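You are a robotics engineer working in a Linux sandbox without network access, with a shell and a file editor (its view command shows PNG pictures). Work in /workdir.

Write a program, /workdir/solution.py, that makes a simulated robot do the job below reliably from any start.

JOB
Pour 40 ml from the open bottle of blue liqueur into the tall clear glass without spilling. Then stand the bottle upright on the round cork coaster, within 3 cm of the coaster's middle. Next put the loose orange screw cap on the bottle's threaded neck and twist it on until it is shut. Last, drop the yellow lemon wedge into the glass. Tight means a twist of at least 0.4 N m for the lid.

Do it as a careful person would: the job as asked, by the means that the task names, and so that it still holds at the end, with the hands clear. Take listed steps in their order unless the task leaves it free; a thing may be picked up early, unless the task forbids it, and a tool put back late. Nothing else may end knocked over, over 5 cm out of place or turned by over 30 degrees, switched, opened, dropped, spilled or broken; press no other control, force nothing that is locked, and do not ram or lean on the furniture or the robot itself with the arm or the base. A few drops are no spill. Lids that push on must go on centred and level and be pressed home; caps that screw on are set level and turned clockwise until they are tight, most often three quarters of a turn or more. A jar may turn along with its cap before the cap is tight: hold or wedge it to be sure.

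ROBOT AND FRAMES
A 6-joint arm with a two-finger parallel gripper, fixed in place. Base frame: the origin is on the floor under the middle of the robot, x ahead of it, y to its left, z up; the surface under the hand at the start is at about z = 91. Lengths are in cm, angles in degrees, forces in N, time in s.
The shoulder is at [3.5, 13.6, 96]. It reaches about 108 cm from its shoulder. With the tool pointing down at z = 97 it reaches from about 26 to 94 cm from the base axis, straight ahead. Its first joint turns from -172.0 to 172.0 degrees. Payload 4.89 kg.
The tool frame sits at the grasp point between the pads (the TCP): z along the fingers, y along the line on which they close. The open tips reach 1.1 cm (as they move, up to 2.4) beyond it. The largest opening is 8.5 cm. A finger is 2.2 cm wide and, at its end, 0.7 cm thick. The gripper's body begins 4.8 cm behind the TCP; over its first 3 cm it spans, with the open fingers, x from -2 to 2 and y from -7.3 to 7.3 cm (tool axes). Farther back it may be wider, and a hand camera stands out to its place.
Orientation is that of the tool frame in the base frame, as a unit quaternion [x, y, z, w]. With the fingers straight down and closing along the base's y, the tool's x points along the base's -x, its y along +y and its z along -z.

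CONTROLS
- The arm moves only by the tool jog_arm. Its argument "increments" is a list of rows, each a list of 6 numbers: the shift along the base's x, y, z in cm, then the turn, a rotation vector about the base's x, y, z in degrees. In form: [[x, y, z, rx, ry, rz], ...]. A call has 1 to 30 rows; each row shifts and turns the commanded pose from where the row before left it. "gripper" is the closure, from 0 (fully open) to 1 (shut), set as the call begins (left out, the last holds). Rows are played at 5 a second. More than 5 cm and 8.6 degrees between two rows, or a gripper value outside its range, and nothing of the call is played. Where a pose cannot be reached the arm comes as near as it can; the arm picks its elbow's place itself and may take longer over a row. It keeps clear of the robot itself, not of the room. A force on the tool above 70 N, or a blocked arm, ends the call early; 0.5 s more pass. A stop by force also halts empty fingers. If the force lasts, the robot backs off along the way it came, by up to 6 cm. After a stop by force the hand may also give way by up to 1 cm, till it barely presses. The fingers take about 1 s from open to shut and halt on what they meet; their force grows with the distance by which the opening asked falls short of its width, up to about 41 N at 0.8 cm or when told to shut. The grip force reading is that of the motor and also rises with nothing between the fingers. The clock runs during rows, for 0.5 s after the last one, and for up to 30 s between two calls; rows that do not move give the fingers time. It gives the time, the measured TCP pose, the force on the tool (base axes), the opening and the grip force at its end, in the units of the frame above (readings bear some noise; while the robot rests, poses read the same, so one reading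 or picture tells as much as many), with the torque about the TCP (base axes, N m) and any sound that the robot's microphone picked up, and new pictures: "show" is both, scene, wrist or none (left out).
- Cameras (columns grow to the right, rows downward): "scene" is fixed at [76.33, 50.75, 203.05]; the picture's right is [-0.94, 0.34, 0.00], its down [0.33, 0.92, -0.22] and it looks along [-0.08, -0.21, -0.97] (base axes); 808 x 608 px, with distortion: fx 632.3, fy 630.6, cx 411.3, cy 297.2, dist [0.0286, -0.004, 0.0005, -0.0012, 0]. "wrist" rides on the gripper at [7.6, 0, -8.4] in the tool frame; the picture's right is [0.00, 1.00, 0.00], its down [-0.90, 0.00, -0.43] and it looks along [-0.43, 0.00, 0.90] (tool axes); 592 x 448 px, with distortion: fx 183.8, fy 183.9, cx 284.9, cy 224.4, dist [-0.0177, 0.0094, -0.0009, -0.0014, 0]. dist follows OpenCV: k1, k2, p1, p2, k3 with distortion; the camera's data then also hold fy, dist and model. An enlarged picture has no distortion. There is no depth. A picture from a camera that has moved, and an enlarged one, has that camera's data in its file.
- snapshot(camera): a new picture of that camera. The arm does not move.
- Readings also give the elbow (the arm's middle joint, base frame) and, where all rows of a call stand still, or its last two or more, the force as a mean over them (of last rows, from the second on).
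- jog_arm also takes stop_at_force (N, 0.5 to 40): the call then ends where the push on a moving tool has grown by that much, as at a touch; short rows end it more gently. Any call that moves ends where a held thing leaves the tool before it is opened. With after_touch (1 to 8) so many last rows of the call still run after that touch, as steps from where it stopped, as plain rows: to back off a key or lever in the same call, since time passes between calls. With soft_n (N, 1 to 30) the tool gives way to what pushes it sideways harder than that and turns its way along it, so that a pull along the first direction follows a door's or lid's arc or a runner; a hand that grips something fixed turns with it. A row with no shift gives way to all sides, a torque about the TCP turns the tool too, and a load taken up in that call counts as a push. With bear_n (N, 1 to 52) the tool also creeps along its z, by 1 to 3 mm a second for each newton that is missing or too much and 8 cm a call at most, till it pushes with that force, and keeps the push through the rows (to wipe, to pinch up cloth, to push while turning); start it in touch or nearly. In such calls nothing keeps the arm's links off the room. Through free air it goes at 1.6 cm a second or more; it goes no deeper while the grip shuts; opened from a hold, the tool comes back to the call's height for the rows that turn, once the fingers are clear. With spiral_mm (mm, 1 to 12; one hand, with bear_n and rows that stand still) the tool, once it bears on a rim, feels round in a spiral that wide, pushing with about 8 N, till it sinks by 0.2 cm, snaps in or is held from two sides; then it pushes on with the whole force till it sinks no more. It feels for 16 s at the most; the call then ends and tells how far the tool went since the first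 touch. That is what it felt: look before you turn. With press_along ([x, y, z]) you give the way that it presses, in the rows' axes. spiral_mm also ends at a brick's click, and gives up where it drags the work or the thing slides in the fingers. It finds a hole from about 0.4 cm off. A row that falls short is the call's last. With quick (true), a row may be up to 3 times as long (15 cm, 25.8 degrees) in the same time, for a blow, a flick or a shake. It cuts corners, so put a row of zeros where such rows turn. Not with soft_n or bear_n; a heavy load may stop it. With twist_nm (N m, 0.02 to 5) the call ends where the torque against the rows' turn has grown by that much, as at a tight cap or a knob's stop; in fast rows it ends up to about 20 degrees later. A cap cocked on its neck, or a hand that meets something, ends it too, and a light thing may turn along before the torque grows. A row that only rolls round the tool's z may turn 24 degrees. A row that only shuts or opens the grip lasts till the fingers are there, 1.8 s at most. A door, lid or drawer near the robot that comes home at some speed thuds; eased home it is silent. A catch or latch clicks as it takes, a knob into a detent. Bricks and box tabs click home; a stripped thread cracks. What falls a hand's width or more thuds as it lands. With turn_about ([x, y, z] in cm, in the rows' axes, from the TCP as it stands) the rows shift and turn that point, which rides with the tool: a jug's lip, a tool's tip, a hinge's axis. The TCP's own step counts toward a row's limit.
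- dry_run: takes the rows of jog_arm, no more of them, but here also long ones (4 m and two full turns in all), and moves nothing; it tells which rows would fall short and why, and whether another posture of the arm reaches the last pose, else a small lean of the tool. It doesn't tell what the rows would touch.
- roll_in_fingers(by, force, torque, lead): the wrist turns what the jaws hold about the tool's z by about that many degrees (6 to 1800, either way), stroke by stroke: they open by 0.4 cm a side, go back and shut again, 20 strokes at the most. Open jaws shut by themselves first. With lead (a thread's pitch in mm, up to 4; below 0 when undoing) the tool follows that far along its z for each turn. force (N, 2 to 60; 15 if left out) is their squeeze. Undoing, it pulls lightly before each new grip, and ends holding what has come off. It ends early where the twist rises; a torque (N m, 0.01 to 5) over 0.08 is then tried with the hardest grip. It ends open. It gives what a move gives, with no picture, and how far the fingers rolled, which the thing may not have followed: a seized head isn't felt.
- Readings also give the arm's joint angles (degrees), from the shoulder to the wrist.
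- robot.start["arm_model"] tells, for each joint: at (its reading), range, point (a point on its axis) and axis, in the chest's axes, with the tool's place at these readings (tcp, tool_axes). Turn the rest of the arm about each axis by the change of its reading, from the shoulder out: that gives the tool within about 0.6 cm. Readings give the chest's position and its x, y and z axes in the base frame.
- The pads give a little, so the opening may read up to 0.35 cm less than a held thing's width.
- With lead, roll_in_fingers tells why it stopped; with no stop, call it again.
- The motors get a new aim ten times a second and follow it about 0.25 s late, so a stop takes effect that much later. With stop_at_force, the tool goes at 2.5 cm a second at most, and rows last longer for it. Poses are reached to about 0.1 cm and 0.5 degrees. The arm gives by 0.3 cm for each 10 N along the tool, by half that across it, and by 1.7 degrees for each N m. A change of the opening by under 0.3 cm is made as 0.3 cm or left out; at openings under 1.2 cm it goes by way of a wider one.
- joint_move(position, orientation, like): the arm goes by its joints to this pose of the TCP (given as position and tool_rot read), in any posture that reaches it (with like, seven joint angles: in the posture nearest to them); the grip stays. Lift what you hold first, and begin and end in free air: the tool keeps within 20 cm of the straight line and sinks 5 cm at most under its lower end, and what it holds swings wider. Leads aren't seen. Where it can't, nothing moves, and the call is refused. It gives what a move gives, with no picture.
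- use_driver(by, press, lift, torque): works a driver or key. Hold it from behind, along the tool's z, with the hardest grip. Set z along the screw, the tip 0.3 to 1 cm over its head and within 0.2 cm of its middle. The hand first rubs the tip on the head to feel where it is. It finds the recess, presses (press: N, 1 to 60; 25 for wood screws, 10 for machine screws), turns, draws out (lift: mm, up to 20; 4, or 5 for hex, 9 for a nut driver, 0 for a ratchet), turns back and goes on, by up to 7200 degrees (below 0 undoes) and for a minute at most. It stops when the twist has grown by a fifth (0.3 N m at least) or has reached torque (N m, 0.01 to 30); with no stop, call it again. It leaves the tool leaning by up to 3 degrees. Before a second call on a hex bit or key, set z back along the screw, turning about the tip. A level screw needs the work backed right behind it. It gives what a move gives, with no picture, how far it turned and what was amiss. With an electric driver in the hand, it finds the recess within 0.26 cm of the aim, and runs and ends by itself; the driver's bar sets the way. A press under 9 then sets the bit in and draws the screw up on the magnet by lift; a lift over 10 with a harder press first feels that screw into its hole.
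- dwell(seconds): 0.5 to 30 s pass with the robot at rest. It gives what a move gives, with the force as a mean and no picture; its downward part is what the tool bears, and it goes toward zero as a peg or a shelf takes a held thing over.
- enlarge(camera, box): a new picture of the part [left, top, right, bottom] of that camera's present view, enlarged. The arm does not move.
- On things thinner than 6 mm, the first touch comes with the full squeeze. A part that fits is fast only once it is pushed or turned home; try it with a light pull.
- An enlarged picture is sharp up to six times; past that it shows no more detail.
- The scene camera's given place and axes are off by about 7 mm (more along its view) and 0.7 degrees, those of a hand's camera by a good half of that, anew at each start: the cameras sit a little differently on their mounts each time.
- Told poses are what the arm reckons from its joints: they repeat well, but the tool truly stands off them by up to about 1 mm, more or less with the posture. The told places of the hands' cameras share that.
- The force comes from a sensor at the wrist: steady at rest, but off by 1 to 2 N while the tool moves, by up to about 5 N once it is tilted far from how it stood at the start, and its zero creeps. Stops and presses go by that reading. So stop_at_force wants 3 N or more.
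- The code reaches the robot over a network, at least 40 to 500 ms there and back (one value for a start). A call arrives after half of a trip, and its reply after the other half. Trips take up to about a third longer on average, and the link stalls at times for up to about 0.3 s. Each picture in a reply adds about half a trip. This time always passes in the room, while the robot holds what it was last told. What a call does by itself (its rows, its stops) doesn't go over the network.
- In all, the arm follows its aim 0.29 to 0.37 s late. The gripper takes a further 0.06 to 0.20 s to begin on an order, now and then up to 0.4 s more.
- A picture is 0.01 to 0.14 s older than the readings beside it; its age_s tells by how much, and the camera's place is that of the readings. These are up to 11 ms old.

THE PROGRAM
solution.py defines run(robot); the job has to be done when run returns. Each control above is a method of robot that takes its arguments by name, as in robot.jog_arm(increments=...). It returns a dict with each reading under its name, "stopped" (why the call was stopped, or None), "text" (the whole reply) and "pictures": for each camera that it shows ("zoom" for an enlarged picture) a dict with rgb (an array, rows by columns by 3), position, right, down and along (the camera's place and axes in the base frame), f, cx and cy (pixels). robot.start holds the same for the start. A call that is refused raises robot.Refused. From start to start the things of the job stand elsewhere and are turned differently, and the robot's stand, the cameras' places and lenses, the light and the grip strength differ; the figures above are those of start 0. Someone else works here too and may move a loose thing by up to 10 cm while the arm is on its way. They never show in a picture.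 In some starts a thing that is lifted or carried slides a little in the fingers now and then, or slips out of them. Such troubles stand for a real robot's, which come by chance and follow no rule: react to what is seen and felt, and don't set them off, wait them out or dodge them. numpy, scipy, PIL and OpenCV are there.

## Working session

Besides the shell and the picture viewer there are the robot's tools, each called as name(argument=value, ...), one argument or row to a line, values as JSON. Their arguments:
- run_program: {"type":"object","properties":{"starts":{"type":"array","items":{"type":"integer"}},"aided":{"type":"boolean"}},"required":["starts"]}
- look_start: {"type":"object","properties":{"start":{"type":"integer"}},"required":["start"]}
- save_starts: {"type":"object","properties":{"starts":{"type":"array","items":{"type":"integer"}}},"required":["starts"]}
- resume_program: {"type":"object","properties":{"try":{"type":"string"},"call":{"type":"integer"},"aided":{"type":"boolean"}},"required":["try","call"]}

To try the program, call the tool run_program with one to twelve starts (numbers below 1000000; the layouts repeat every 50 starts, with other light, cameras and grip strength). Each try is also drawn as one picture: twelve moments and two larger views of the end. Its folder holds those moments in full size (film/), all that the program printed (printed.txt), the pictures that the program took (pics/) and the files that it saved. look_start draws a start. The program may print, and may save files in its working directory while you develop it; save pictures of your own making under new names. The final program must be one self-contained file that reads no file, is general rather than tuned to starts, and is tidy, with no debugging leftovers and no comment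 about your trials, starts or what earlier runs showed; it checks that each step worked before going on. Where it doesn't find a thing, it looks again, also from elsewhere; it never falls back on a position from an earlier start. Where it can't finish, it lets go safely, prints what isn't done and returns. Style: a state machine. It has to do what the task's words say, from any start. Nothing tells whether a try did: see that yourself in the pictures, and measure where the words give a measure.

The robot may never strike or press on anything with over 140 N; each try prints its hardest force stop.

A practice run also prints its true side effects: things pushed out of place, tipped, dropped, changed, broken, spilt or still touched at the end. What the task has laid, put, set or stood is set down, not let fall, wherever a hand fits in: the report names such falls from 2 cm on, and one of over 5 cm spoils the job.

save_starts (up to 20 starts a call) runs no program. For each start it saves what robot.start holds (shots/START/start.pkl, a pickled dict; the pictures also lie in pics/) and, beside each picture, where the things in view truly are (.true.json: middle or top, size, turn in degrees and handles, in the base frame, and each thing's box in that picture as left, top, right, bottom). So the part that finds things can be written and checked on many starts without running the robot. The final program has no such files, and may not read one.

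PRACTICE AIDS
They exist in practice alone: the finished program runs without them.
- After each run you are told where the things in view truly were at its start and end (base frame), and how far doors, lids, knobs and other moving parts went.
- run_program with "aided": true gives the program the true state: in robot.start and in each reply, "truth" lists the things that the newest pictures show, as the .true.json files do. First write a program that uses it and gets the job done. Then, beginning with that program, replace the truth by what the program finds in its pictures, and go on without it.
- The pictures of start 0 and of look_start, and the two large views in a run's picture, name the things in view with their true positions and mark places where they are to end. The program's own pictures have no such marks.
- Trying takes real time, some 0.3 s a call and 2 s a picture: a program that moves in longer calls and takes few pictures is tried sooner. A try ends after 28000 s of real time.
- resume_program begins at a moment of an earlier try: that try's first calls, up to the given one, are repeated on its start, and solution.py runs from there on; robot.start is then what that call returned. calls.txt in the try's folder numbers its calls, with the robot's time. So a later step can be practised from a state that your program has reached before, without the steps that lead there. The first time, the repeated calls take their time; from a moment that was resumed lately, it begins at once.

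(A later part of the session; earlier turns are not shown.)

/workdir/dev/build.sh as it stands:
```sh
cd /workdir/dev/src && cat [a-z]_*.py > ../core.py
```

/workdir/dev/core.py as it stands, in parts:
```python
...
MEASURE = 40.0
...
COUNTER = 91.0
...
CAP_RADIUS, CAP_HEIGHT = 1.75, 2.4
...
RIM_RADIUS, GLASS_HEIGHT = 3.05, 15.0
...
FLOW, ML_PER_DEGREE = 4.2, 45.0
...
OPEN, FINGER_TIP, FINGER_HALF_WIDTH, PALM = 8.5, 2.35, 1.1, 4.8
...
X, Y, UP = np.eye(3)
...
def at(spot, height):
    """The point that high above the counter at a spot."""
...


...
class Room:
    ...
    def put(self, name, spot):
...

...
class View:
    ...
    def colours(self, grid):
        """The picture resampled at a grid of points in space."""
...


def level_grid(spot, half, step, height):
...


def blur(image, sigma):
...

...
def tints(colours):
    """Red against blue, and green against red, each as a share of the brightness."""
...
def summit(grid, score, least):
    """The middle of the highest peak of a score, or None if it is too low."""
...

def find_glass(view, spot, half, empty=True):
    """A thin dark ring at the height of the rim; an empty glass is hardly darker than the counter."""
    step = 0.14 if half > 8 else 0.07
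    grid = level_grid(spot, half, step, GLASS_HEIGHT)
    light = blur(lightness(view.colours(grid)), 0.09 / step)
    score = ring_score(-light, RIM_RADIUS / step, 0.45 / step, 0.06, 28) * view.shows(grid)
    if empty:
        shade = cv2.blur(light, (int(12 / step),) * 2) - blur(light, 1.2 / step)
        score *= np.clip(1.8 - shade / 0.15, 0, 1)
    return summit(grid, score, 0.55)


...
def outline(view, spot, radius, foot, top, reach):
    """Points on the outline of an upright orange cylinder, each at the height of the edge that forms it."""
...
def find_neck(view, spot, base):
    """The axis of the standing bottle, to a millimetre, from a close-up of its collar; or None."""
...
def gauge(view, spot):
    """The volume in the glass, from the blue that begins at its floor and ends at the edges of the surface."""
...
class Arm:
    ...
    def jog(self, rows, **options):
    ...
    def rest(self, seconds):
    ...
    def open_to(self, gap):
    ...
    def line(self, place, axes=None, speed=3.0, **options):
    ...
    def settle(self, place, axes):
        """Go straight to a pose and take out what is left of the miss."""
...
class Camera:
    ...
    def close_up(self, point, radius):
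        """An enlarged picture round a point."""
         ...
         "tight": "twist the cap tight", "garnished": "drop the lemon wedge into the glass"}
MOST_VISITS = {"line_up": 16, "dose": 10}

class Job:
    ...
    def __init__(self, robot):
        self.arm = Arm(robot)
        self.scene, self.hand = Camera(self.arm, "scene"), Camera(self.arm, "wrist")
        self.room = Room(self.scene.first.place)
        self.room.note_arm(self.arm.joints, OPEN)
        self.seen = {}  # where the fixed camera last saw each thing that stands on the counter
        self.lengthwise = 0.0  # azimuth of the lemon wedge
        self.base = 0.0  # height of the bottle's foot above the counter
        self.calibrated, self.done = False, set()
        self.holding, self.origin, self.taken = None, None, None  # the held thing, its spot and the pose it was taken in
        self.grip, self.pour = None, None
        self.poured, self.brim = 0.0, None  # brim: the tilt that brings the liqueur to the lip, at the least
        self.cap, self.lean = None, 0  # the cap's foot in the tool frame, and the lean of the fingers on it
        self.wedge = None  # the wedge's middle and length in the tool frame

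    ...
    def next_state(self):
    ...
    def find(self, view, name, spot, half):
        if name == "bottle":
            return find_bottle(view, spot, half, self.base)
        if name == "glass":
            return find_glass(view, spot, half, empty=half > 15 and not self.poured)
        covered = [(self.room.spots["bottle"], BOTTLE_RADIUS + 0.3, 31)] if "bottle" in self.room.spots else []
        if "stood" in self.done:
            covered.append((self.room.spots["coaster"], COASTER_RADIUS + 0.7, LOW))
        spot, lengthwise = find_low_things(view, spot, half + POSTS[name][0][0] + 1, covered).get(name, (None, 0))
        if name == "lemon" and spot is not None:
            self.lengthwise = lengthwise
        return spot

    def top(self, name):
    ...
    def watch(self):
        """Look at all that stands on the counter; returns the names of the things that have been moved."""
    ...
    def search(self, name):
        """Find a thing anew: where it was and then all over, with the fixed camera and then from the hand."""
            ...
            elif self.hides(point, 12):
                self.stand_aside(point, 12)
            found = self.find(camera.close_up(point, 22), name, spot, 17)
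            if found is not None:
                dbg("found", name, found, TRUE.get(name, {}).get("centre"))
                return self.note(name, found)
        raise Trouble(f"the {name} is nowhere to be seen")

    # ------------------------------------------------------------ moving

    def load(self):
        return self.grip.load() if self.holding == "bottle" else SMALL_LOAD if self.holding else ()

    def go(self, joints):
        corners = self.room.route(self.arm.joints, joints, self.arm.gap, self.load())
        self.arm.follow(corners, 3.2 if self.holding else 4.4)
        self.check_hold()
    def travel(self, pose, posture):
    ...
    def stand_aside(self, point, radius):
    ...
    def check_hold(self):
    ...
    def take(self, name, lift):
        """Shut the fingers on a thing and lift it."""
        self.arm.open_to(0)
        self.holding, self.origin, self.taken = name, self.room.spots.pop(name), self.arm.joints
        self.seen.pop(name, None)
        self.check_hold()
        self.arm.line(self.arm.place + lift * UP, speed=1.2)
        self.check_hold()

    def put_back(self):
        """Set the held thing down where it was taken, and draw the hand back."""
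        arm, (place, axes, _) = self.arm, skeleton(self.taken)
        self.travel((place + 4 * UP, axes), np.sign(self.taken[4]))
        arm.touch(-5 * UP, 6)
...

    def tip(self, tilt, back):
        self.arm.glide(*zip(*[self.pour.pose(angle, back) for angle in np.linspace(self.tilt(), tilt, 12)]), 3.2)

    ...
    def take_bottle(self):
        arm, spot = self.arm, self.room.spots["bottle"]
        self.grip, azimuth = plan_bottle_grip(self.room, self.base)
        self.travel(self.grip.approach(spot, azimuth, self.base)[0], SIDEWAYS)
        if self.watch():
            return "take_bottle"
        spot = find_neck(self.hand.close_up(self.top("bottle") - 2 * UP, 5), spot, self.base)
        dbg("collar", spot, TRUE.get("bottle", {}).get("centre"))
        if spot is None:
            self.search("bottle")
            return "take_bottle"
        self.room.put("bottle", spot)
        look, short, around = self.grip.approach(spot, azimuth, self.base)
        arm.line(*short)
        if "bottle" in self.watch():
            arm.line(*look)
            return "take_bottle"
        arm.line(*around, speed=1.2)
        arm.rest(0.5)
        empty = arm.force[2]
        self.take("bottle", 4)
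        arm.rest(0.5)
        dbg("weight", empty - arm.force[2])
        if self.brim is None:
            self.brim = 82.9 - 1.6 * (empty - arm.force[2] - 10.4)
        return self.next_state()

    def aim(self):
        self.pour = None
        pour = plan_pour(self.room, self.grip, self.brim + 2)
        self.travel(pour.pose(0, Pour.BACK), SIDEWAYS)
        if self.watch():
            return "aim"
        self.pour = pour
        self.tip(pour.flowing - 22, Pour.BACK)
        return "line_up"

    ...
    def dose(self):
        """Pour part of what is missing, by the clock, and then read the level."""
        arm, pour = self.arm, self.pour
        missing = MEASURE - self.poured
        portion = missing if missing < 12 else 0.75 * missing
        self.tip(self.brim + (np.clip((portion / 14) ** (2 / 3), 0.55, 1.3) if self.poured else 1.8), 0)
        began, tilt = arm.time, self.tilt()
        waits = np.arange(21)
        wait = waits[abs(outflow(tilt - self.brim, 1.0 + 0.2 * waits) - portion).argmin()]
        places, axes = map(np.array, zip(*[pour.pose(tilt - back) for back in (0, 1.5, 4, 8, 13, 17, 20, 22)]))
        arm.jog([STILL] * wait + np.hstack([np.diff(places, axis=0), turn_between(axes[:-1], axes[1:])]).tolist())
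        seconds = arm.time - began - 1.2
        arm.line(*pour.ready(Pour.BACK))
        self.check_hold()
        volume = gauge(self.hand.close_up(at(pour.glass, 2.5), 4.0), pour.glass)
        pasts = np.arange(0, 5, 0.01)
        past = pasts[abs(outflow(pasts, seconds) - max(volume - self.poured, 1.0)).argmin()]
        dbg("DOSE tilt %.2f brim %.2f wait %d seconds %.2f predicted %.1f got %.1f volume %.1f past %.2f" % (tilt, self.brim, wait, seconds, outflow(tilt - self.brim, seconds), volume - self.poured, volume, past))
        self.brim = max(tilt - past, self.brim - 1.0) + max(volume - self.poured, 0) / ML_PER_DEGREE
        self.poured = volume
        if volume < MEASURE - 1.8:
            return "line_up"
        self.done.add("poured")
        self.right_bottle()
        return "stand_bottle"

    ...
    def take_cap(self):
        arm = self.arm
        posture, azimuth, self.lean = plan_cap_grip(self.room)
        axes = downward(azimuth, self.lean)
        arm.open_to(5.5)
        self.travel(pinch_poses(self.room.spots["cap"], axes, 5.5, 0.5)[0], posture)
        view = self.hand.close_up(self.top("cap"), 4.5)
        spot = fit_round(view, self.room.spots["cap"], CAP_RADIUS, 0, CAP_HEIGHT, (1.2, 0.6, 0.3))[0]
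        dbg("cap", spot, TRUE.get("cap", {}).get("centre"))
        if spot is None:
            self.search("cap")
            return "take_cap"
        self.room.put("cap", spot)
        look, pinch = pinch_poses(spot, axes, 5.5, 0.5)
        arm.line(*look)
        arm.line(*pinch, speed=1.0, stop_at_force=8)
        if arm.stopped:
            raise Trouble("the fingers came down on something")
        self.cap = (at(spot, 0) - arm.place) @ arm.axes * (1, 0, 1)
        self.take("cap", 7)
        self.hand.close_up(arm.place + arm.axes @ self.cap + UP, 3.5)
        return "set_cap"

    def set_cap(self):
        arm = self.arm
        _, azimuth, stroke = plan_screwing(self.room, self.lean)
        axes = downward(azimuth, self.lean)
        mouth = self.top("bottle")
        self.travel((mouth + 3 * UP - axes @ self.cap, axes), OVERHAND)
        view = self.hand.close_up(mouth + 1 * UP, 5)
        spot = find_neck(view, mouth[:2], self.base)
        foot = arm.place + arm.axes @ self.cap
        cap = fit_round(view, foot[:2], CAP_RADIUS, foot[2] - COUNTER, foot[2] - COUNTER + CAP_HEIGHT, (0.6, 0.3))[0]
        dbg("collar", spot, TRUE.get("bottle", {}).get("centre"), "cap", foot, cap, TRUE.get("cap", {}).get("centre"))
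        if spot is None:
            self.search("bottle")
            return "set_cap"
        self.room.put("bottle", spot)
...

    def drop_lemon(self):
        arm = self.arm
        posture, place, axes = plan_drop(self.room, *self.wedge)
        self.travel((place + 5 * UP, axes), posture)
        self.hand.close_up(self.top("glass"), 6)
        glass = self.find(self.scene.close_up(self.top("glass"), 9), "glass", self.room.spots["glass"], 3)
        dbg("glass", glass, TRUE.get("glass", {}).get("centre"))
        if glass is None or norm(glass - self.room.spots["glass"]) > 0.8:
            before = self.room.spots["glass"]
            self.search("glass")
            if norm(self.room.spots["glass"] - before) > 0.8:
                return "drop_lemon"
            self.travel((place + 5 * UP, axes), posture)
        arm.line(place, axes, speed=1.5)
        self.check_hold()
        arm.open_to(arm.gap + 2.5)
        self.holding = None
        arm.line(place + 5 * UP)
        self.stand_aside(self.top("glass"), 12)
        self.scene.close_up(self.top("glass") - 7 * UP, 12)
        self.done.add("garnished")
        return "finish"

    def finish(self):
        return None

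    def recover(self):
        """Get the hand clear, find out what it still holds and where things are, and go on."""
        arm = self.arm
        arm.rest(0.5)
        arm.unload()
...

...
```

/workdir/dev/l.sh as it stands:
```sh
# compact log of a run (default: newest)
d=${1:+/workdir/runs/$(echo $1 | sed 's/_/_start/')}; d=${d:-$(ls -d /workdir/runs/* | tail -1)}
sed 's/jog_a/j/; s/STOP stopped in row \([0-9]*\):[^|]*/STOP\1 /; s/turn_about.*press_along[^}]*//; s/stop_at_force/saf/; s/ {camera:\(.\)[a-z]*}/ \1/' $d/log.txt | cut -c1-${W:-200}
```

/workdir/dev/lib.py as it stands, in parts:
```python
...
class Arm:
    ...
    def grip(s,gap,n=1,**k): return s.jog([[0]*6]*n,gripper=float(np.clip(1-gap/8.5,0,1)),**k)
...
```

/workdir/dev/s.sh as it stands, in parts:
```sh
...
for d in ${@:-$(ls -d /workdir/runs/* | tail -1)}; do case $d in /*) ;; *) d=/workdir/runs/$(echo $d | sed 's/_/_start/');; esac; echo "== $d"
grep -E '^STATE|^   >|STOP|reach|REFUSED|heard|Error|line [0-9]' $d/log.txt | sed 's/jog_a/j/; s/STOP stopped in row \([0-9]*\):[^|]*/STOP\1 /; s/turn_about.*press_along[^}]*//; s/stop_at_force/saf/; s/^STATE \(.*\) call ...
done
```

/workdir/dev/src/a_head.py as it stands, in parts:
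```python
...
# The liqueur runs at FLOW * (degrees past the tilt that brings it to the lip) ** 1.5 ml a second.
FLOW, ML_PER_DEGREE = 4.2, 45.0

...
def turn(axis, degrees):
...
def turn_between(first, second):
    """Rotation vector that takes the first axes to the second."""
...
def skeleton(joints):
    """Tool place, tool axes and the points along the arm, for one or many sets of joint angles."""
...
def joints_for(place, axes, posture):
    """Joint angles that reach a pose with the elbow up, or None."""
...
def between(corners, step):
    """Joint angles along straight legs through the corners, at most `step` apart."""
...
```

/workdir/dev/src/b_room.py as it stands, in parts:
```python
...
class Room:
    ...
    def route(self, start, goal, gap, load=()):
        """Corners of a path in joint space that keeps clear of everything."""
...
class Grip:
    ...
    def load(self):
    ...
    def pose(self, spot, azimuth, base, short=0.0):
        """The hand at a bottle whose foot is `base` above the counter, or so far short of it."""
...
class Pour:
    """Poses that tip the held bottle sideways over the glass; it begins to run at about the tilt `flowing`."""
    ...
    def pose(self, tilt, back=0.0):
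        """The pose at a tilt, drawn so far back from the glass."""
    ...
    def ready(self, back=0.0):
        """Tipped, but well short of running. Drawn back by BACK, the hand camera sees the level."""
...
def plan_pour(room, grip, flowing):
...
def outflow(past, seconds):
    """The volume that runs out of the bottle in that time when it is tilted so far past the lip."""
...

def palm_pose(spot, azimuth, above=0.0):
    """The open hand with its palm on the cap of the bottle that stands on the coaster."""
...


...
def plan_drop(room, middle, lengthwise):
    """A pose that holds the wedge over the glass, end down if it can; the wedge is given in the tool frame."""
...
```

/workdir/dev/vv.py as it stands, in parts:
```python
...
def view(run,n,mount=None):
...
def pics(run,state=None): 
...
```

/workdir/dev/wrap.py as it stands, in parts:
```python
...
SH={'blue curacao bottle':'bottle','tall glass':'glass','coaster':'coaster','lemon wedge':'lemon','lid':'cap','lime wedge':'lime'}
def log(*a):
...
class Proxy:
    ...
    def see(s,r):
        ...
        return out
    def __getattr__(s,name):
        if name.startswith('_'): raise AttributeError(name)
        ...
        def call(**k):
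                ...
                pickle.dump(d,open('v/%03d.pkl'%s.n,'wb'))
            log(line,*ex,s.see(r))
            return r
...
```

View /workdir/dev/m.jpg

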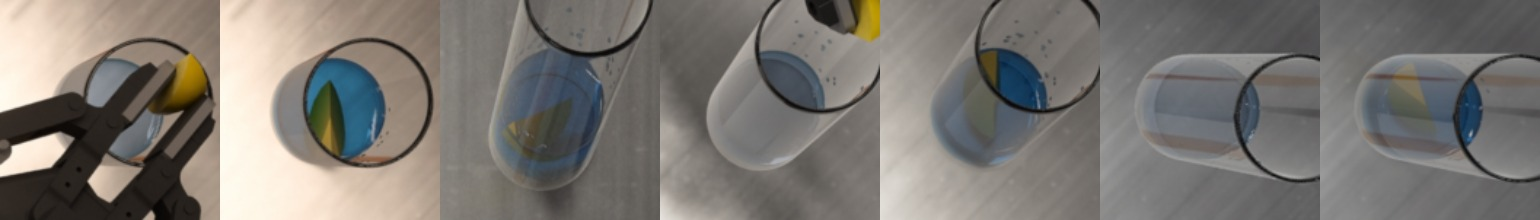

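```bash
cd /workdir/dev; python - <<'E'
def sub(p,a,b,cnt=1):
    s=open(p).read(); assert a in s,(p,a); open(p,'w').write(s.replace(a,b) if cnt==0 else s.replace(a,b,cnt))
def cut(p,a,b,new):
    s=open(p).read(); i=s.index(a); j=s.index(b,i); open(p,'w').write(s[:i]+new+s[j:])
A,B,C,D,J=['src/%s.py'%n for n in ('a_head','b_room','c_vision','d_robot','e_job')]
sub(A,"FLOW, ML_PER_DEGREE = 4.2, 45.0","FLOW, ML_PER_DEGREE = 3.6, 46.0")
sub(B,'''def palm_pose(''','''def fit_brim(doses, guess):
    """The tilt at which the unpoured liqueur reached the lip, from doses (tilt, seconds, volume before, after)."""
    brims = guess + np.arange(-3, 8, 0.02)
    misfit = 0.2 * (brims - guess) ** 2
    for tilt, seconds, before, after in doses:
        misfit += (outflow(tilt - brims - before / ML_PER_DEGREE, seconds) - after + before) ** 2
    return brims[misfit.argmin()]


def palm_pose(''')
sub(C,"def find_glass(view, spot, half, empty=True):","def find_glass(view, spot, half, empty):")
sub(C,"    return summit(grid, score, 0.55)","    return summit(grid, score, 0.55 if half > 1 else 0.45)")
s=open(C).read().rstrip('\n')+'''


def holds_wedge(view, spot):
    """Whether a yellow patch lies in the blue at the bottom of the glass."""
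    grid = level_grid(spot, 6, 0.08, 2.8)
    yellow = blur(sum(tint - np.median(tint) for tint in tints(view.colours(grid))), 5)
    dbg("yellow", yellow[norm(grid[..., :2] - spot, axis=-1) < 2.6].max())
    return yellow[norm(grid[..., :2] - spot, axis=-1) < 2.6].max() > 0.025


def cap_edges(view, foot):
    """How far the near and the far edge of the held cap's outline stand out from where they should be."""
    points = outline(view, foot[:2], CAP_RADIUS, foot[2] - COUNTER, foot[2] - COUNTER + CAP_HEIGHT, 0.7)
    outward, toward = (points - foot)[:, :2], (view.place - foot)[:2]
    facing = outward @ toward / norm(outward, axis=1) / norm(toward)
    arcs = [norm(outward[side * facing > 0.75], axis=1) - CAP_RADIUS for side in (1, -1)]
    return np.array([np.median(arc) if len(arc) > 5 else np.inf for arc in arcs])


'''
open(C,'w').write(s)
sub(J,'''        self.poured, self.brim = 0.0, None  # brim: the tilt that brings the liqueur to the lip, at the least
        self.cap, self.lean = None, 0  # the cap's foot in the tool frame, and the lean of the fingers on it
''','''        self.poured, self.doses, self.weight = 0.0, [], None
        self.cap, self.lean = None, 0  # the cap's foot in the tool frame, and the lean of the fingers on it
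        self.edges = None  # how the hand camera saw the cap when it was taken
''')
sub(J,'''        if "stood" in self.done:
            covered''','''        if self.poured:
            covered.append((self.room.spots["glass"], RIM_RADIUS, 6))
        if "stood" in self.done:
            covered''')
sub(J,'''        if self.brim is None:
            self.brim = 82.9 - 1.6 * (empty - arm.force[2] - 10.4)
''','''        self.weight = self.weight or empty - arm.force[2]
''')
sub(J,"plan_pour(self.room, self.grip, self.brim + 2)","plan_pour(self.room, self.grip, self.brim() + 2)")
sub(J,'''    def tip(self''','''    def brim(self):
        """The tilt that brings the liqueur to the lip: at first a low guess from the bottle's weight."""
        return fit_brim(self.doses, 83.0 - 1.6 * (self.weight - 10.4)) + self.poured / ML_PER_DEGREE

    def tip(self''')
cut(J,"        missing = MEASURE - self.poured","        self.done.add(\"poured\")",'''        brim, portion = self.brim(), 0.5 + 0.55 * (MEASURE - self.poured)
        self.tip(brim + min((portion / (3.5 * FLOW)) ** (2 / 3), 1.4), 0)
        began, tilt = arm.time, self.tilt()
        waits = np.r_[0, np.arange(0.5, 3.1, 0.1)]
        wait = waits[abs(outflow(tilt - brim, 2.2 + waits + 0.3 * (waits > 0)) - portion).argmin()]
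        if wait:
            arm.rest(float(wait))
        dbg("tilt after", self.tilt() - tilt)
        places, axes = map(np.array, zip(*[pour.pose(tilt - back) for back in (0, 1.5, 4, 8, 13, 17, 20, 22)]))
        arm.jog(np.hstack([np.diff(places, axis=0), turn_between(axes[:-1], axes[1:])]))
        seconds = arm.time - began - 0.2
        arm.line(*pour.ready(Pour.BACK))
        self.check_hold()
        volume = gauge(self.hand.close_up(at(pour.glass, 2.5), 4.0), pour.glass)
        dbg("DOSE %.2f %.2f %.1f past %.2f wanted %.1f predicted %.1f got %.1f" % (tilt, seconds, volume, tilt - brim, portion, outflow(tilt - brim, seconds), volume - self.poured))
        self.doses.append((tilt, seconds, self.poured, volume))
        self.poured = volume
        if volume < MEASURE - 1.5:
            return "line_up"
''')
sub(J,'MOST_VISITS = {"line_up": 16, "dose": 10}','MOST_VISITS = {"line_up": 24, "dose": 16}')
cut(J,'''        self.take("cap", 7)''',"    def set_cap",'''        arm.open_to(0)
        self.edges = self.look_at_cap()
        dbg("edges", self.edges)
        if abs(self.edges).max() > 0.5:
            arm.open_to(5.5)
            arm.line(*look, speed=1.5)
            return "take_cap"
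        self.take("cap", 7)
        return "set_cap"

''')
sub(J,'''    # ------------------------------------------------------------ moving''','''    def look_at_cap(self):
        foot = self.arm.place + self.arm.axes @ self.cap
        return cap_edges(self.hand.close_up(foot + UP, 3.5), foot)

    # ------------------------------------------------------------ moving''')
cut(J,'''        view = self.hand.close_up(mouth + 1 * UP, 5)''','''        self.room.put("bottle", spot)
        arm.settle(''','''        edges = self.look_at_cap()
        dbg("edges", edges)
        if abs(edges - self.edges).max() > 0.2:
            self.put_back()
            return "take_cap"
        spot = find_neck(self.hand.close_up(mouth - UP, 5), mouth[:2], self.base)
        dbg("collar", spot, TRUE.get("bottle", {}).get("centre"))
        if spot is None:
            self.search("bottle")
            return "set_cap"
''')
sub(J,'''        arm = self.arm
        posture, azimuth, self.lean''','''        arm = self.arm
        self.watch()
        posture, azimuth, self.lean''')
cut(J,"    def drop_lemon(self):","    def recover(",'''    def drop_lemon(self):
        arm, before = self.arm, self.room.spots["glass"]
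        posture, place, axes = plan_drop(self.room, *self.wedge)
        self.travel((place + 5 * UP, axes), posture)
        arm.line(place, axes, speed=1.5)
        self.hand.close_up(self.top("glass"), 6)
        glass = self.find(self.scene.close_up(self.top("glass"), 9), "glass", before, 0.7)
        dbg("glass", glass, TRUE.get("glass", {}).get("centre"))
        if glass is None:
            arm.line(place + 5 * UP, axes)
            self.search("glass")
            if norm(self.room.spots["glass"] - before) > 0.6:
                return "drop_lemon"
            self.travel((place + 5 * UP, axes), posture)
            arm.line(place, axes, speed=1.5)
        self.check_hold()
        arm.open_to(min(arm.gap + 2.5, OPEN))
        self.holding = None
        arm.line(place + 5 * UP)
        self.stand_aside(at(before, 3), 12)
        if holds_wedge(self.scene.close_up(at(before, 3), 9), before):
            self.done.add("garnished")
        else:
            self.search("lemon")
        return self.next_state()

    def finish(self):
        return None

''')
# wrap: log slides of the held thing
sub('wrap.py',"            log(line,*ex,s.see(r))","""            log(line,*ex,s.see(r)); s.slide(r)""")
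sub('wrap.py',"    def __getattr__(s,name):","""    def slide(s,r):
        job=s.__dict__.get('job'); T={SH[t['name']]:t for t in r.get('truth') or [] if t['name'] in SH}
        if not job: return
        last=s.__dict__.setdefault('last',{}); h=job.holding
        for k,t in T.items():
            c=np.array(t['centre'])
            if k!=h and k in last and not(k=='cap' and c[2]>110) and np.linalg.norm(c-last[k])>1.0 and k!=s.__dict__.get('was'): log('   > MOVED',k,last[k],c,'tilt',t['tilt'],'hand',r.get('position'))
            last[k]=c
            if k==s.__dict__.get('was') and k!=h: s.was=None
        if h: s.was=h
        if h in T and 'tool_rot' in r:
            from scipy.spatial.transform import Rotation
            v=(np.array(T[h]['centre'])-r['position'])@Rotation.from_quat(r['tool_rot']).as_matrix(); o=s.__dict__.get('rel')
            if o is None or np.linalg.norm(v-o)>0.3: log('   > HELD' if o is None else '   > SLID',h,v,'tilt',T[h]['tilt'],'call',s.n); s.rel=v
        elif not h: s.rel=None
    def __getattr__(s,name):""")
E
sh build.sh; python -c "import core"; cat > ../solution.py <<'E'
import sys; sys.path.insert(0,'/workdir/dev')
import wrap
def run(robot): wrap.run(robot)
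E
sed -i 's/| cut -c1-${W:-170}/| grep -v "${X:-gauge\\|line up\\|STOP[0-9]}" | cut -c1-${W:-170}/' s.sh
```

```text
(no output)
```

run_program(
  starts=[8,7,9],
  aided=true,
)

```text
start 8: the program ran to its end; ended at 308 s after 154 calls; force stops 0; side effects: spilled 424 ml or g; something was spilt; picture: runs/039_start8/film.png
truly, at the start (base frame, cm): blue curacao bottle middle [41.3, 25.6, 105.9], turned 113.0 degrees; tall glass middle [85.1, 23.5, 98.5], turned -174.0 degrees; coaster middle [57.7, 35.4, 91.3], turned 51.0 degrees; lemon wedge middle [94.5, 0.1, 91.9], turned -12.0 degrees
truly, at the end (base frame, cm): blue curacao bottle middle [41.1, 25.6, 105.9], turned 113.0 degrees; tall glass middle [85.1, 23.5, 98.5], turned -174.0 degrees; coaster middle [57.7, 35.4, 91.3], turned 51.0 degrees; lemon wedge middle [94.5, 0.1, 91.9], turned -12.0 degrees; lid middle [60.8, 11.3, 92.2], turned -135.0 degrees
Not done: pour the measure; stand the bottle on the coaster; put the cap on; twist the cap tight; drop the lemon wedge into the glass

start 7: the program ran to its end; ended at 422 s after 199 calls; force stops 0; side effects: none; picture: runs/039_start7/film.png
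truly, at the start (base frame, cm): blue curacao bottle middle [57.2, 16.9, 105.9], turned -141.0 degrees; tall glass middle [103.3, 22.7, 98.5], turned -70.0 degrees; coaster middle [78.1, 13.0, 91.3], turned 168.0 degrees; lemon wedge middle [96.0, 17.4, 91.9], turned -26.0 degrees
truly, at the end (base frame, cm): blue curacao bottle middle [77.0, 12.5, 106.5], turned 179.0 degrees; tall glass middle [103.3, 22.7, 98.5], turned -70.0 degrees; coaster middle [78.1, 12.7, 91.3], turned 163.0 degrees; lemon wedge middle [95.3, 47.6, 91.5], turned 117.0 degrees
truly, parts that move: top bar sink unit drawer slides from 0 (shut) to 475 (open) mm: 0 at the start, 0 to 0 on the way, 0 at the end
take_lemon: the lemon is not in the fingers
take_lemon: the lemon is not in the fingers
take_lemon: the arm was held up
take_lemon: the lemon is not in the fingers
drop_lemon: the arm was held up
Not done: drop the lemon wedge into the glass

start 9: the program ran to its end; ended at 147 s after 78 calls; force stops 0; side effects: none; picture: runs/039_start9/film.png
truly, at the start (base frame, cm): blue curacao bottle middle [37.9, 44.7, 105.9], turned 5.0 degrees; tall glass middle [92.1, 36.3, 98.5], turned 116.0 degrees; coaster middle [75.2, 25.0, 91.3], turned 129.0 degrees; lemon wedge middle [92.0, 12.6, 91.9], turned -7.0 degrees
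truly, at the end (base frame, cm): blue curacao bottle middle [37.9, 44.7, 105.9], turned 5.0 degrees; tall glass middle [92.1, 36.3, 98.5], turned 116.0 degrees; coaster middle [75.2, 25.0, 91.3], turned 129.0 degrees; lemon wedge middle [92.0, 12.6, 91.9], turned -7.0 degrees; lid middle [71.4, 14.9, 92.2], turned -135.0 degrees
truly, parts that move: top bar sink unit drawer slides from 0 (shut) to 475 (open) mm: 0 at the start, 0 to 0 on the way, 0 at the end
Not done: pour the measure; stand the bottle on the coaster; put the cap on; twist the cap tight; drop the lemon wedge into the glass
```

```bash
cd /workdir; sh dev/s.sh $(ls -d /workdir/runs/* | tail -3)
```

```text
== /workdir/runs/039_start7
@survey 0 @calibrate 0 > mount [ 0.06  0.5  -0.05  0.31  0.01 -0.02] [78. 13.] 0.009 [78.1, 13.0, 91.3]
> search coaster
> found coaster [78.14 11.43] [78.1, 13.0, 91.3]
@take_bottle 13 > collar [57.28 16.85] [57.2, 16.9, 105.9]
> HELD bottle [ 2.93 -0.01 -0.1 ] tilt 0 call 24
> weight 10.9
@aim 25 > SLID bottle [ 2.63  0.01 -0.11] tilt 1 call 26
@line_up 28 @dose 30 > tilt after -0.176
> SLID bottle [ 2.05 -0.01 -0.18] tilt 62 call 34
> DOSE 83.34 5.60 0.0 past 1.14 wanted 22.5 predicted 18.1 got 0.0
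@line_up 35 @dose 37 > tilt after 0.0
> DOSE 84.77 5.90 26.0 past 1.45 wanted 22.5 predicted 25.8 got 26.0
@line_up 42 @dose 44 > tilt after 0.147
> DOSE 84.42 5.50 32.7 past 0.55 wanted 8.2 predicted 6.5 got 6.6
@line_up 49 @dose 51 > tilt after 0.0
> SLID bottle [ 1.63  0.02 -0.21] tilt 62 call 55
> DOSE 84.60 3.30 36.7 past 0.59 wanted 4.5 predicted 4.7 got 4.1
@line_up 56 @dose 58 > tilt after -0.032
> DOSE 84.34 5.60 38.8 past 0.22 wanted 2.3 predicted 1.8 got 2.0
@stand_bottle 64 > coaster None [78.1, 13.0, 91.3]
> search coaster
> found coaster [77.99 12.99] [78.1, 13.0, 91.3]
> SLID bottle [ 1.53  0.01 -0.58] tilt 0 call 71
> collar [77.4  12.86] [77.5, 12.9, 106.5]
@take_cap 74 > cap [67.81 18.36] [67.9, 18.4, 92.2]
> edges [-0.13  0.07]
> HELD cap [-0.07 -0.01  1.87] tilt 0 call 86
@set_cap 86 > edges [-0.14  0.06]
> collar [77.4  12.87] [77.5, 12.9, 106.5]
> sunk [0.05 0.04 1.76] -10 180
> sunk [0.09 0.05 1.98]
@tighten_cap 94 > twists [(0.4), (0.41), (0.46), (0.53)] proud -0.090 rel -133.0
@take_lemon 108 > lemon [95.67 16.96] 154.435 [96.0, 17.4, 91.9] -26.0 7.0
> MOVED lemon [96.  17.4 91.9] [95.7 19.8 91.9] tilt 0 hand [95.17, 15.88, 93.42]
> TROUBLE the lemon is not in the fingers
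@recover 115 > HELD lemon [ 0.97 -1.09  3.98] tilt 0 call 116
> search lemon
> found lemon [95.14 19.64] [95.7, 19.8, 91.9]
@take_lemon 121 > lemon [95.45 19.21] 107.791 [95.7, 19.8, 91.9] -68.0 4.5
> TROUBLE the lemon is not in the fingers
@recover 128 > HELD lemon [-0.27 -0.4   3.3 ] tilt 0 call 129
> search lemon
> found lemon [95.66 20.48] [96.2, 20.7, 91.9]
@take_lemon 134 > lemon [95.81 20.92] 142.554 [96.2, 20.7, 91.9] -38.0 4.5
> MOVED bottle [ 76.8  12.9 106.5] [ 77.5  11.6 106.6] tilt 5 hand [95.13, 21.87, 93.9]
> HELD lemon [-2.17 -0.28  3.79] tilt 0 call 141
> TROUBLE the arm was held up
@recover 141 > search lemon
> found lemon [95.57 19.98] [96.1, 20.2, 91.9]
@take_lemon 147 > lemon [95.7  19.82] 127.254 [96.1, 20.2, 91.9] -53.0 7.0
> MOVED lemon [96.1 20.2 91.9] [96.  22.2 91.9] tilt 0 hand [95.06, 18.79, 94.14]
> TROUBLE the lemon is not in the fingers
@recover 154 > HELD lemon [-0.11 -0.92  4.08] tilt 0 call 155
> search lemon
> found lemon [95.45 22.11] [96.0, 22.2, 91.9]
@take_lemon 160 > lemon [95.65 21.93] 89.983 [96.0, 22.2, 91.9] -91.0 4.5
> HELD lemon [-0.4  -0.16  2.25] tilt 7 call 167
@drop_lemon 167 > glass None [103.3, 22.7, 98.5]
> search glass
> found glass [103.02  22.57] [103.3, 22.7, 98.5]
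> SLID lemon [11.33 18.65 33.71] tilt 120 call 176
> TROUBLE the arm was held up
@recover 176 > search lemon
> found lemon [94.54 46.86] [95.3, 47.6, 91.5]
@take_lemon 194 > lemon None 115.531 [95.3, 47.6, 91.5] 117.0 7.0
> search lemon
> found lemon [94.53 46.89] [95.3, 47.6, 91.5]
@give_up 199
== /workdir/runs/039_start8
@survey 0 @calibrate 0 > mount [-0.26  0.18 -0.83  0.09 -0.22 -0.01] [57.67 35.31] 0.010 [57.7, 35.4, 91.3]
> search coaster
> found coaster [56.82 35.27] [57.7, 35.4, 91.3]
@take_bottle 13 > collar [41.35 25.44] [41.3, 25.6, 105.9]
> HELD bottle [-1.37  0.02  0.53] tilt 0 call 25
> weight 9.28
@aim 26 @line_up 31 @dose 33 > tilt after 0.0
> DOSE 85.71 5.50 2.6 past 0.92 wanted 22.5 predicted 13.3 got 2.6
@line_up 38 @dose 40 > tilt after -0.180
> DOSE 87.19 3.30 0.0 past 1.70 wanted 21.1 predicted 20.9 got -2.6
@line_up 45 @dose 47 > tilt after 0.0
> DOSE 88.49 5.40 1.0 past 1.35 wanted 22.5 predicted 22.2 got 1.0
@line_up 52 @dose 54 > tilt after 0.272
> DOSE 89.50 5.50 2.0 past 1.15 wanted 21.9 predicted 17.9 got 1.0
@line_up 59 @dose 61 > tilt after 0.0
> DOSE 90.33 5.60 1.0 past 0.98 wanted 21.4 predicted 14.5 got -1.0
@line_up 66 @dose 68 > tilt after -0.112
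> DOSE 91.91 3.90 3.6 past 1.60 wanted 21.9 predicted 21.9 got 2.6
@line_up 73 @dose 75 > tilt after -0.045
> DOSE 93.10 4.10 4.6 past 1.49 wanted 20.5 predicted 20.6 got 1.0
@line_up 80 @dose 82 > tilt after 0.0
> DOSE 94.08 5.40 6.6 past 1.20 wanted 20.0 predicted 18.9 got 2.0
@line_up 87 @dose 89 > tilt after 0.0
> DOSE 94.11 5.50 8.2 past 1.19 wanted 18.9 predicted 18.9 got 1.5
@line_up 94 @dose 96 > tilt after 0.0
> DOSE 94.18 4.80 7.1 past 1.23 wanted 18.0 predicted 17.9 got -1.0
@line_up 101 @dose 103 > tilt after -0.064
> DOSE 94.25 4.50 5.6 past 1.32 wanted 18.6 predicted 18.7 got -1.5
@line_up 108 @dose 110 > tilt after 0.0
> DOSE 93.94 5.50 2.6 past 1.04 wanted 19.4 predicted 15.7 got -3.1
@line_up 115 @dose 117 > tilt after 0.137
> DOSE 94.32 4.20 6.1 past 1.49 wanted 21.1 predicted 21.0 got 3.6
@line_up 122 @dose 124 > tilt after 0.0
> DOSE 94.03 5.50 3.6 past 1.12 wanted 19.1 predicted 17.3 got -2.6
@line_up 129 @dose 131 > tilt after 0.068
> DOSE 94.34 4.10 1.0 past 1.49 wanted 20.5 predicted 20.6 got -2.6
@line_up 136 @dose 138 > tilt after -0.064
> DOSE 93.80 5.50 8.2 past 1.00 wanted 21.9 predicted 14.9 got 7.1
@line_up 143 @give_up 145
== /workdir/runs/039_start9
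@survey 0 @calibrate 0 > search coaster
> found coaster [74.83 24.6 ] [75.2, 25.0, 91.3]
@calibrate 13 > search coaster
> found coaster [74.82 24.61] [75.2, 25.0, 91.3]
@calibrate 26 > search coaster
> found coaster [74.82 24.61] [75.2, 25.0, 91.3]
@calibrate 39 > search coaster
> found coaster [74.82 24.61] [75.2, 25.0, 91.3]
@calibrate 52 > search coaster
> found coaster [74.82 24.61] [75.2, 25.0, 91.3]
@calibrate 65 > search coaster
> found coaster [74.82 24.61] [75.2, 25.0, 91.3]
@give_up 78
```

```bash
cd /workdir/dev; X=zzz sh s.sh 039_8 | grep "line up\|gauge" | head -6; python vv.py 4 300 039_8:33,38,45,52,59,80,82,143
```

```text
@aim 26 @line_up 31 > line up [85.06 23.64] [85.1, 23.5, 98.5] [0.07 0.   0.17]
> gauge 0.86 1.04 floor 0.002 far 0.082 light -0.028
@line_up 38 > line up [85.09 23.68] [85.1, 23.5, 98.5] [ 0.    0.   -0.02]
> gauge 1.08 4.58 floor 0.041 far 0.004 light -0.071
@line_up 45 > line up [85.1  23.65] [85.1, 23.5, 98.5] [ 0.   -0.    0.01]
> gauge 0.90 1.02 floor 0.006 far 0.085 light -0.026
```

View /workdir/dev/m.jpg

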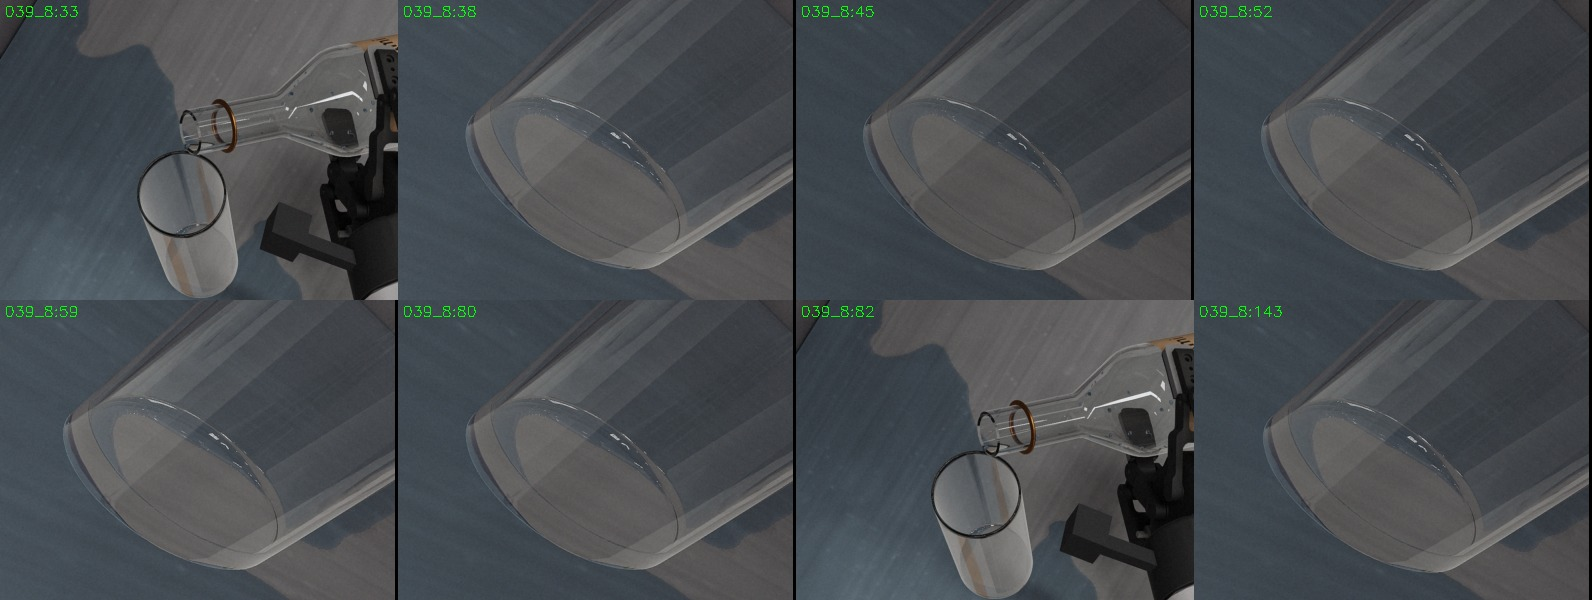

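```bash
cd /workdir/dev; W=180 sh l.sh 039_8 | sed -n '/STATE aim/,/STATE line/p'; cat > s1.py <<'E'
from vv import *
from t8 import room_of
P=pickle.load(open('paths.pkl','rb'))
class U(pickle.Unpickler):
    def persistent_load(s,i): return None
n,name,job=U(open('/workdir/runs/039_start8/ck_26.pkl','rb')).load()
pour=plan_pour(job.room,job.grip,job.brim()+2); g=joints_for(*pour.pose(0,16),-1); c=job.room.route(job.arm.joints,g,7.3,job.load()); print(np.array(c))
A=skeleton(between(c,15))[1]@turn(Y,job.grip.pitch); print(np.degrees(np.arccos(A[:,2,0])))
E
python s1.py
```

```text
STATE aim call 26
  #27 j23 t52.4 p[45.99,21.34,134.04] F[3.5,7.3,-9.9] T[0.81,-0.39,0.64] g7.31  |bottle 44.7,21.0,134.6 y102 t107
  #28 j23 t57.6 p[66.05,13.04,132.5] F[5.5,5.0,-6.6] T[0.77,-0.51,-0.12] g7.31  |bottle 66.9,12.1,133.1 y57 t108
  #29 j23 t63.2 p[71.47,7.32,111.37] F[5.0,1.3,-6.6] T[-0.02,-0.06,-0.15] g7.31  |bottle 71.7,7.3,110.0 y5 t1 |lime 90.4,-4.4,91.9 y-135 t0
  #30 snaps s 
  #31 j15 t67.1 p[71.45,7.28,108.44] F[4.6,0.7,-6.3] T[0.13,-0.01,-0.21] g7.31  |bottle 71.8,6.0,107.8 y8 t65
STATE line_up call 31
[[ -11.9   26.2  107.6  243.3  -39.3 -164.8]
 [ -11.9   26.2  107.6  243.3  -39.3 -164.8]
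 [ -12.7    2.1  121.9  127.3  -53.9  -84.8]
 [ -13.4    6.8  101.2    5.1  -68.4   -4.8]
 [ -13.4    6.8  101.2    5.1  -68.4   -4.8]]
[  0.2   0.2  21.8  43.5  64.9  85.6 105.3 122.6 135.1 138.3 131.8 119.3 104.   87.2  69.8  52.2  34.6  17.1   0.    0. ]
```

```bash
cd /workdir/dev; W=130 sh l.sh 039_9 | sed -n '2,17p'; W=150 sh l.sh 039_7 | grep "#1\(09\|1[0-5]\|3[5-9]\|4[01]\|6[4-9]\|7[0-6]\) "; python vv.py 4 300 039_9:4,6,9,11 039_7:$(python -c "
from vv import *
print(','.join(map(str,pics('039_start7','take_lemon')[:5]+pics('039_start7','drop_lemon')[:3])))")
```

```text
STATE calibrate call 0
  #1 j20 t6.9 p[76.91,23.12,111.98] F[0.0,0.3,0.3] T[-0.05,-0.01,0.0] g8.51  |cap 71.4,14.9,92.2 y-135 t0 |lime 99.9,0.3,91.9 y-13
  #2 snaps w 
  #3 j4 t9.1 p[76.99,23.25,111.98] F[-0.3,0.2,0.2] T[-0.03,-0.04,0.02] g8.51 
  #4 enlar w 
  #5 j8 t12.2 p[75.03,24.1,98.0] F[0.0,-0.2,0.2] T[0.03,0.0,0.02] g8.51 
  #6 enlar w 
  #7 j9 t15.5 p[75.03,24.08,98.0] F[-0.4,-0.1,-0.1] T[0.01,-0.06,0.0] g8.51 
  #8 j4 t17.2 p[74.94,24.15,98.0] F[-0.1,0.2,0.4] T[-0.03,-0.02,0.01] g8.51 
  #9 enlar w 
  #10 j8 t20.2 p[77.0,23.23,111.99] F[-0.1,0.1,-0.1] T[-0.03,-0.02,0.0] g8.51 
  #11 enlar w 
   > search coaster
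  #12 j9 t23.6 p[64.96,11.16,131.01] F[-0.1,0.4,-0.2] T[-0.06,-0.04,0.01] g8.51 
  #13 enlar s 
   > found coaster [74.83 24.6 ] [75.2, 25.0, 91.3]
  #109 j19 t235.9 p[78.06,17.14,139.64] F[-0.4,0.0,-1.3] T[0.17,-0.09,-0.12] g8.48 
  #110 j19 t240.4 p[93.88,13.64,98.03] F[-1.1,0.2,-1.1] T[0.13,-0.14,-0.22] g8.48 
  #111 j3 {gripper:0.18} t242.2 p[93.88,13.64,98.05] F[-1.1,0.3,-1.01] T[0.12,-0.14,-0.2] g6.99 
  #112 enlar w 
  #113 j4 t243.9 p[94.09,13.33,98.04] F[-1.5,0.0,-1.1] T[0.17,-0.17,-0.25] g6.99 
  #114 j9 {saf:8} t247.1 p[95.17,15.92,93.46] F[-1.5,-0.4,-1.0] T[0.19,-0.18,-0.25] g6.99 
  #115 j3 {gripper:1.0} t249.8 p[95.17,15.88,93.42] F[-1.16,-0.17,-1.05] T[0.2,-0.14,-0.18] g0.0  |lemon 95.7,19.8,91.9 y-68 t0
  #135 j22 t293.9 p[93.4,23.82,98.32] F[-0.1,-3.0,-0.5] T[0.14,-0.08,0.2] g5.56 
  #136 j3 {gripper:0.47} t295.4 p[93.39,23.81,98.33] F[-0.32,-2.92,-0.2] T[0.2,-0.08,0.22] g4.56 
  #137 enlar w 
  #138 j4 t297.2 p[93.37,24.33,98.39] F[-0.4,-3.3,-0.9] T[0.14,-0.14,0.24] g4.56 
  #139 j9 {saf:8} t300.4 p[95.13,21.87,93.9] F[-0.6,-2.5,-0.7] T[0.09,-0.14,0.21] g4.56  |bottle 77.5,11.6,106.6 y179 t5 |cap 78.0,10.6,120.6 y-48 t5
  #140 j3 {gripper:1.0} t302.4 p[95.12,21.9,93.97] F[-0.72,-2.56,0.6] T[0.09,-0.14,0.2] g1.33  |lemon 95.9,20.3,92.0 y-41 t4
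  #141 j9 t303.7 p[95.15,21.82,95.86] F[-0.2,-2.5,-1.3] T[0.02,-0.14,0.17] g0.0 STOP4 |lemon 96.1,20.2,91.9 y-53 t0 |cap 77.7,10.8,120.6 y-48 t4
  #164 j4 t352.6 p[94.98,18.03,98.09] F[-1.0,0.3,-1.7] T[0.21,-0.1,-0.2] g4.56 
  #165 j9 {saf:8} t355.8 p[95.55,20.76,93.44] F[-1.1,0.2,-1.5] T[0.21,-0.13,-0.21] g4.56 
  #166 j3 {gripper:1.0} t357.8 p[95.52,20.76,93.55] F[-0.94,0.13,0.06] T[0.23,-0.1,-0.2] g1.68  |lemon 95.6,22.3,92.0 y-92 t3
  #167 j9 t360.4 p[95.5,20.71,99.44] F[-0.9,0.2,-1.8] T[0.21,-0.09,-0.19] g1.64  |lemon 95.6,22.3,97.8 y-93 t7
  #168 j21 t365.6 p[97.58,20.91,114.35] F[-1.2,-0.2,-1.5] T[0.21,-0.15,-0.23] g1.52  |lemon 98.5,22.4,112.7 y-67 t71
  #169 j21 t370.6 p[102.11,20.91,113.97] F[-1.3,-0.4,-2.0] T[0.27,-0.2,-0.24] g1.52  |lemon 103.4,22.8,113.2 y-130 t112
  #170 j7 t372.7 p[102.2,20.87,108.93] F[-1.1,-0.8,-1.4] T[0.25,-0.14,-0.19] g1.52  |lemon 103.4,22.8,108.1 y-129 t112
  #171 enlar w 
  #172 enlar s 
  #173 j5 t375.0 p[102.19,20.83,113.93] F[-1.1,-0.5,-2.1] T[0.31,-0.18,-0.22] g1.52  |lemon 103.4,22.8,113.2 y-129 t112
  #174 j11 t378.1 p[96.02,6.53,131.06] F[-1.1,-0.4,-2.2] T[0.28,-0.22,-0.21] g1.52  |lemon 97.6,8.2,130.3 y-138 t112
  #175 enlar s 
  #176 j11 t380.9 p[100.4,18.0,118.15] F[-1.2,-0.5,-1.6] T[0.25,-0.17,-0.23] g0.0 STOP8 |lemon 95.3,47.6,91.5 y117 t120
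```

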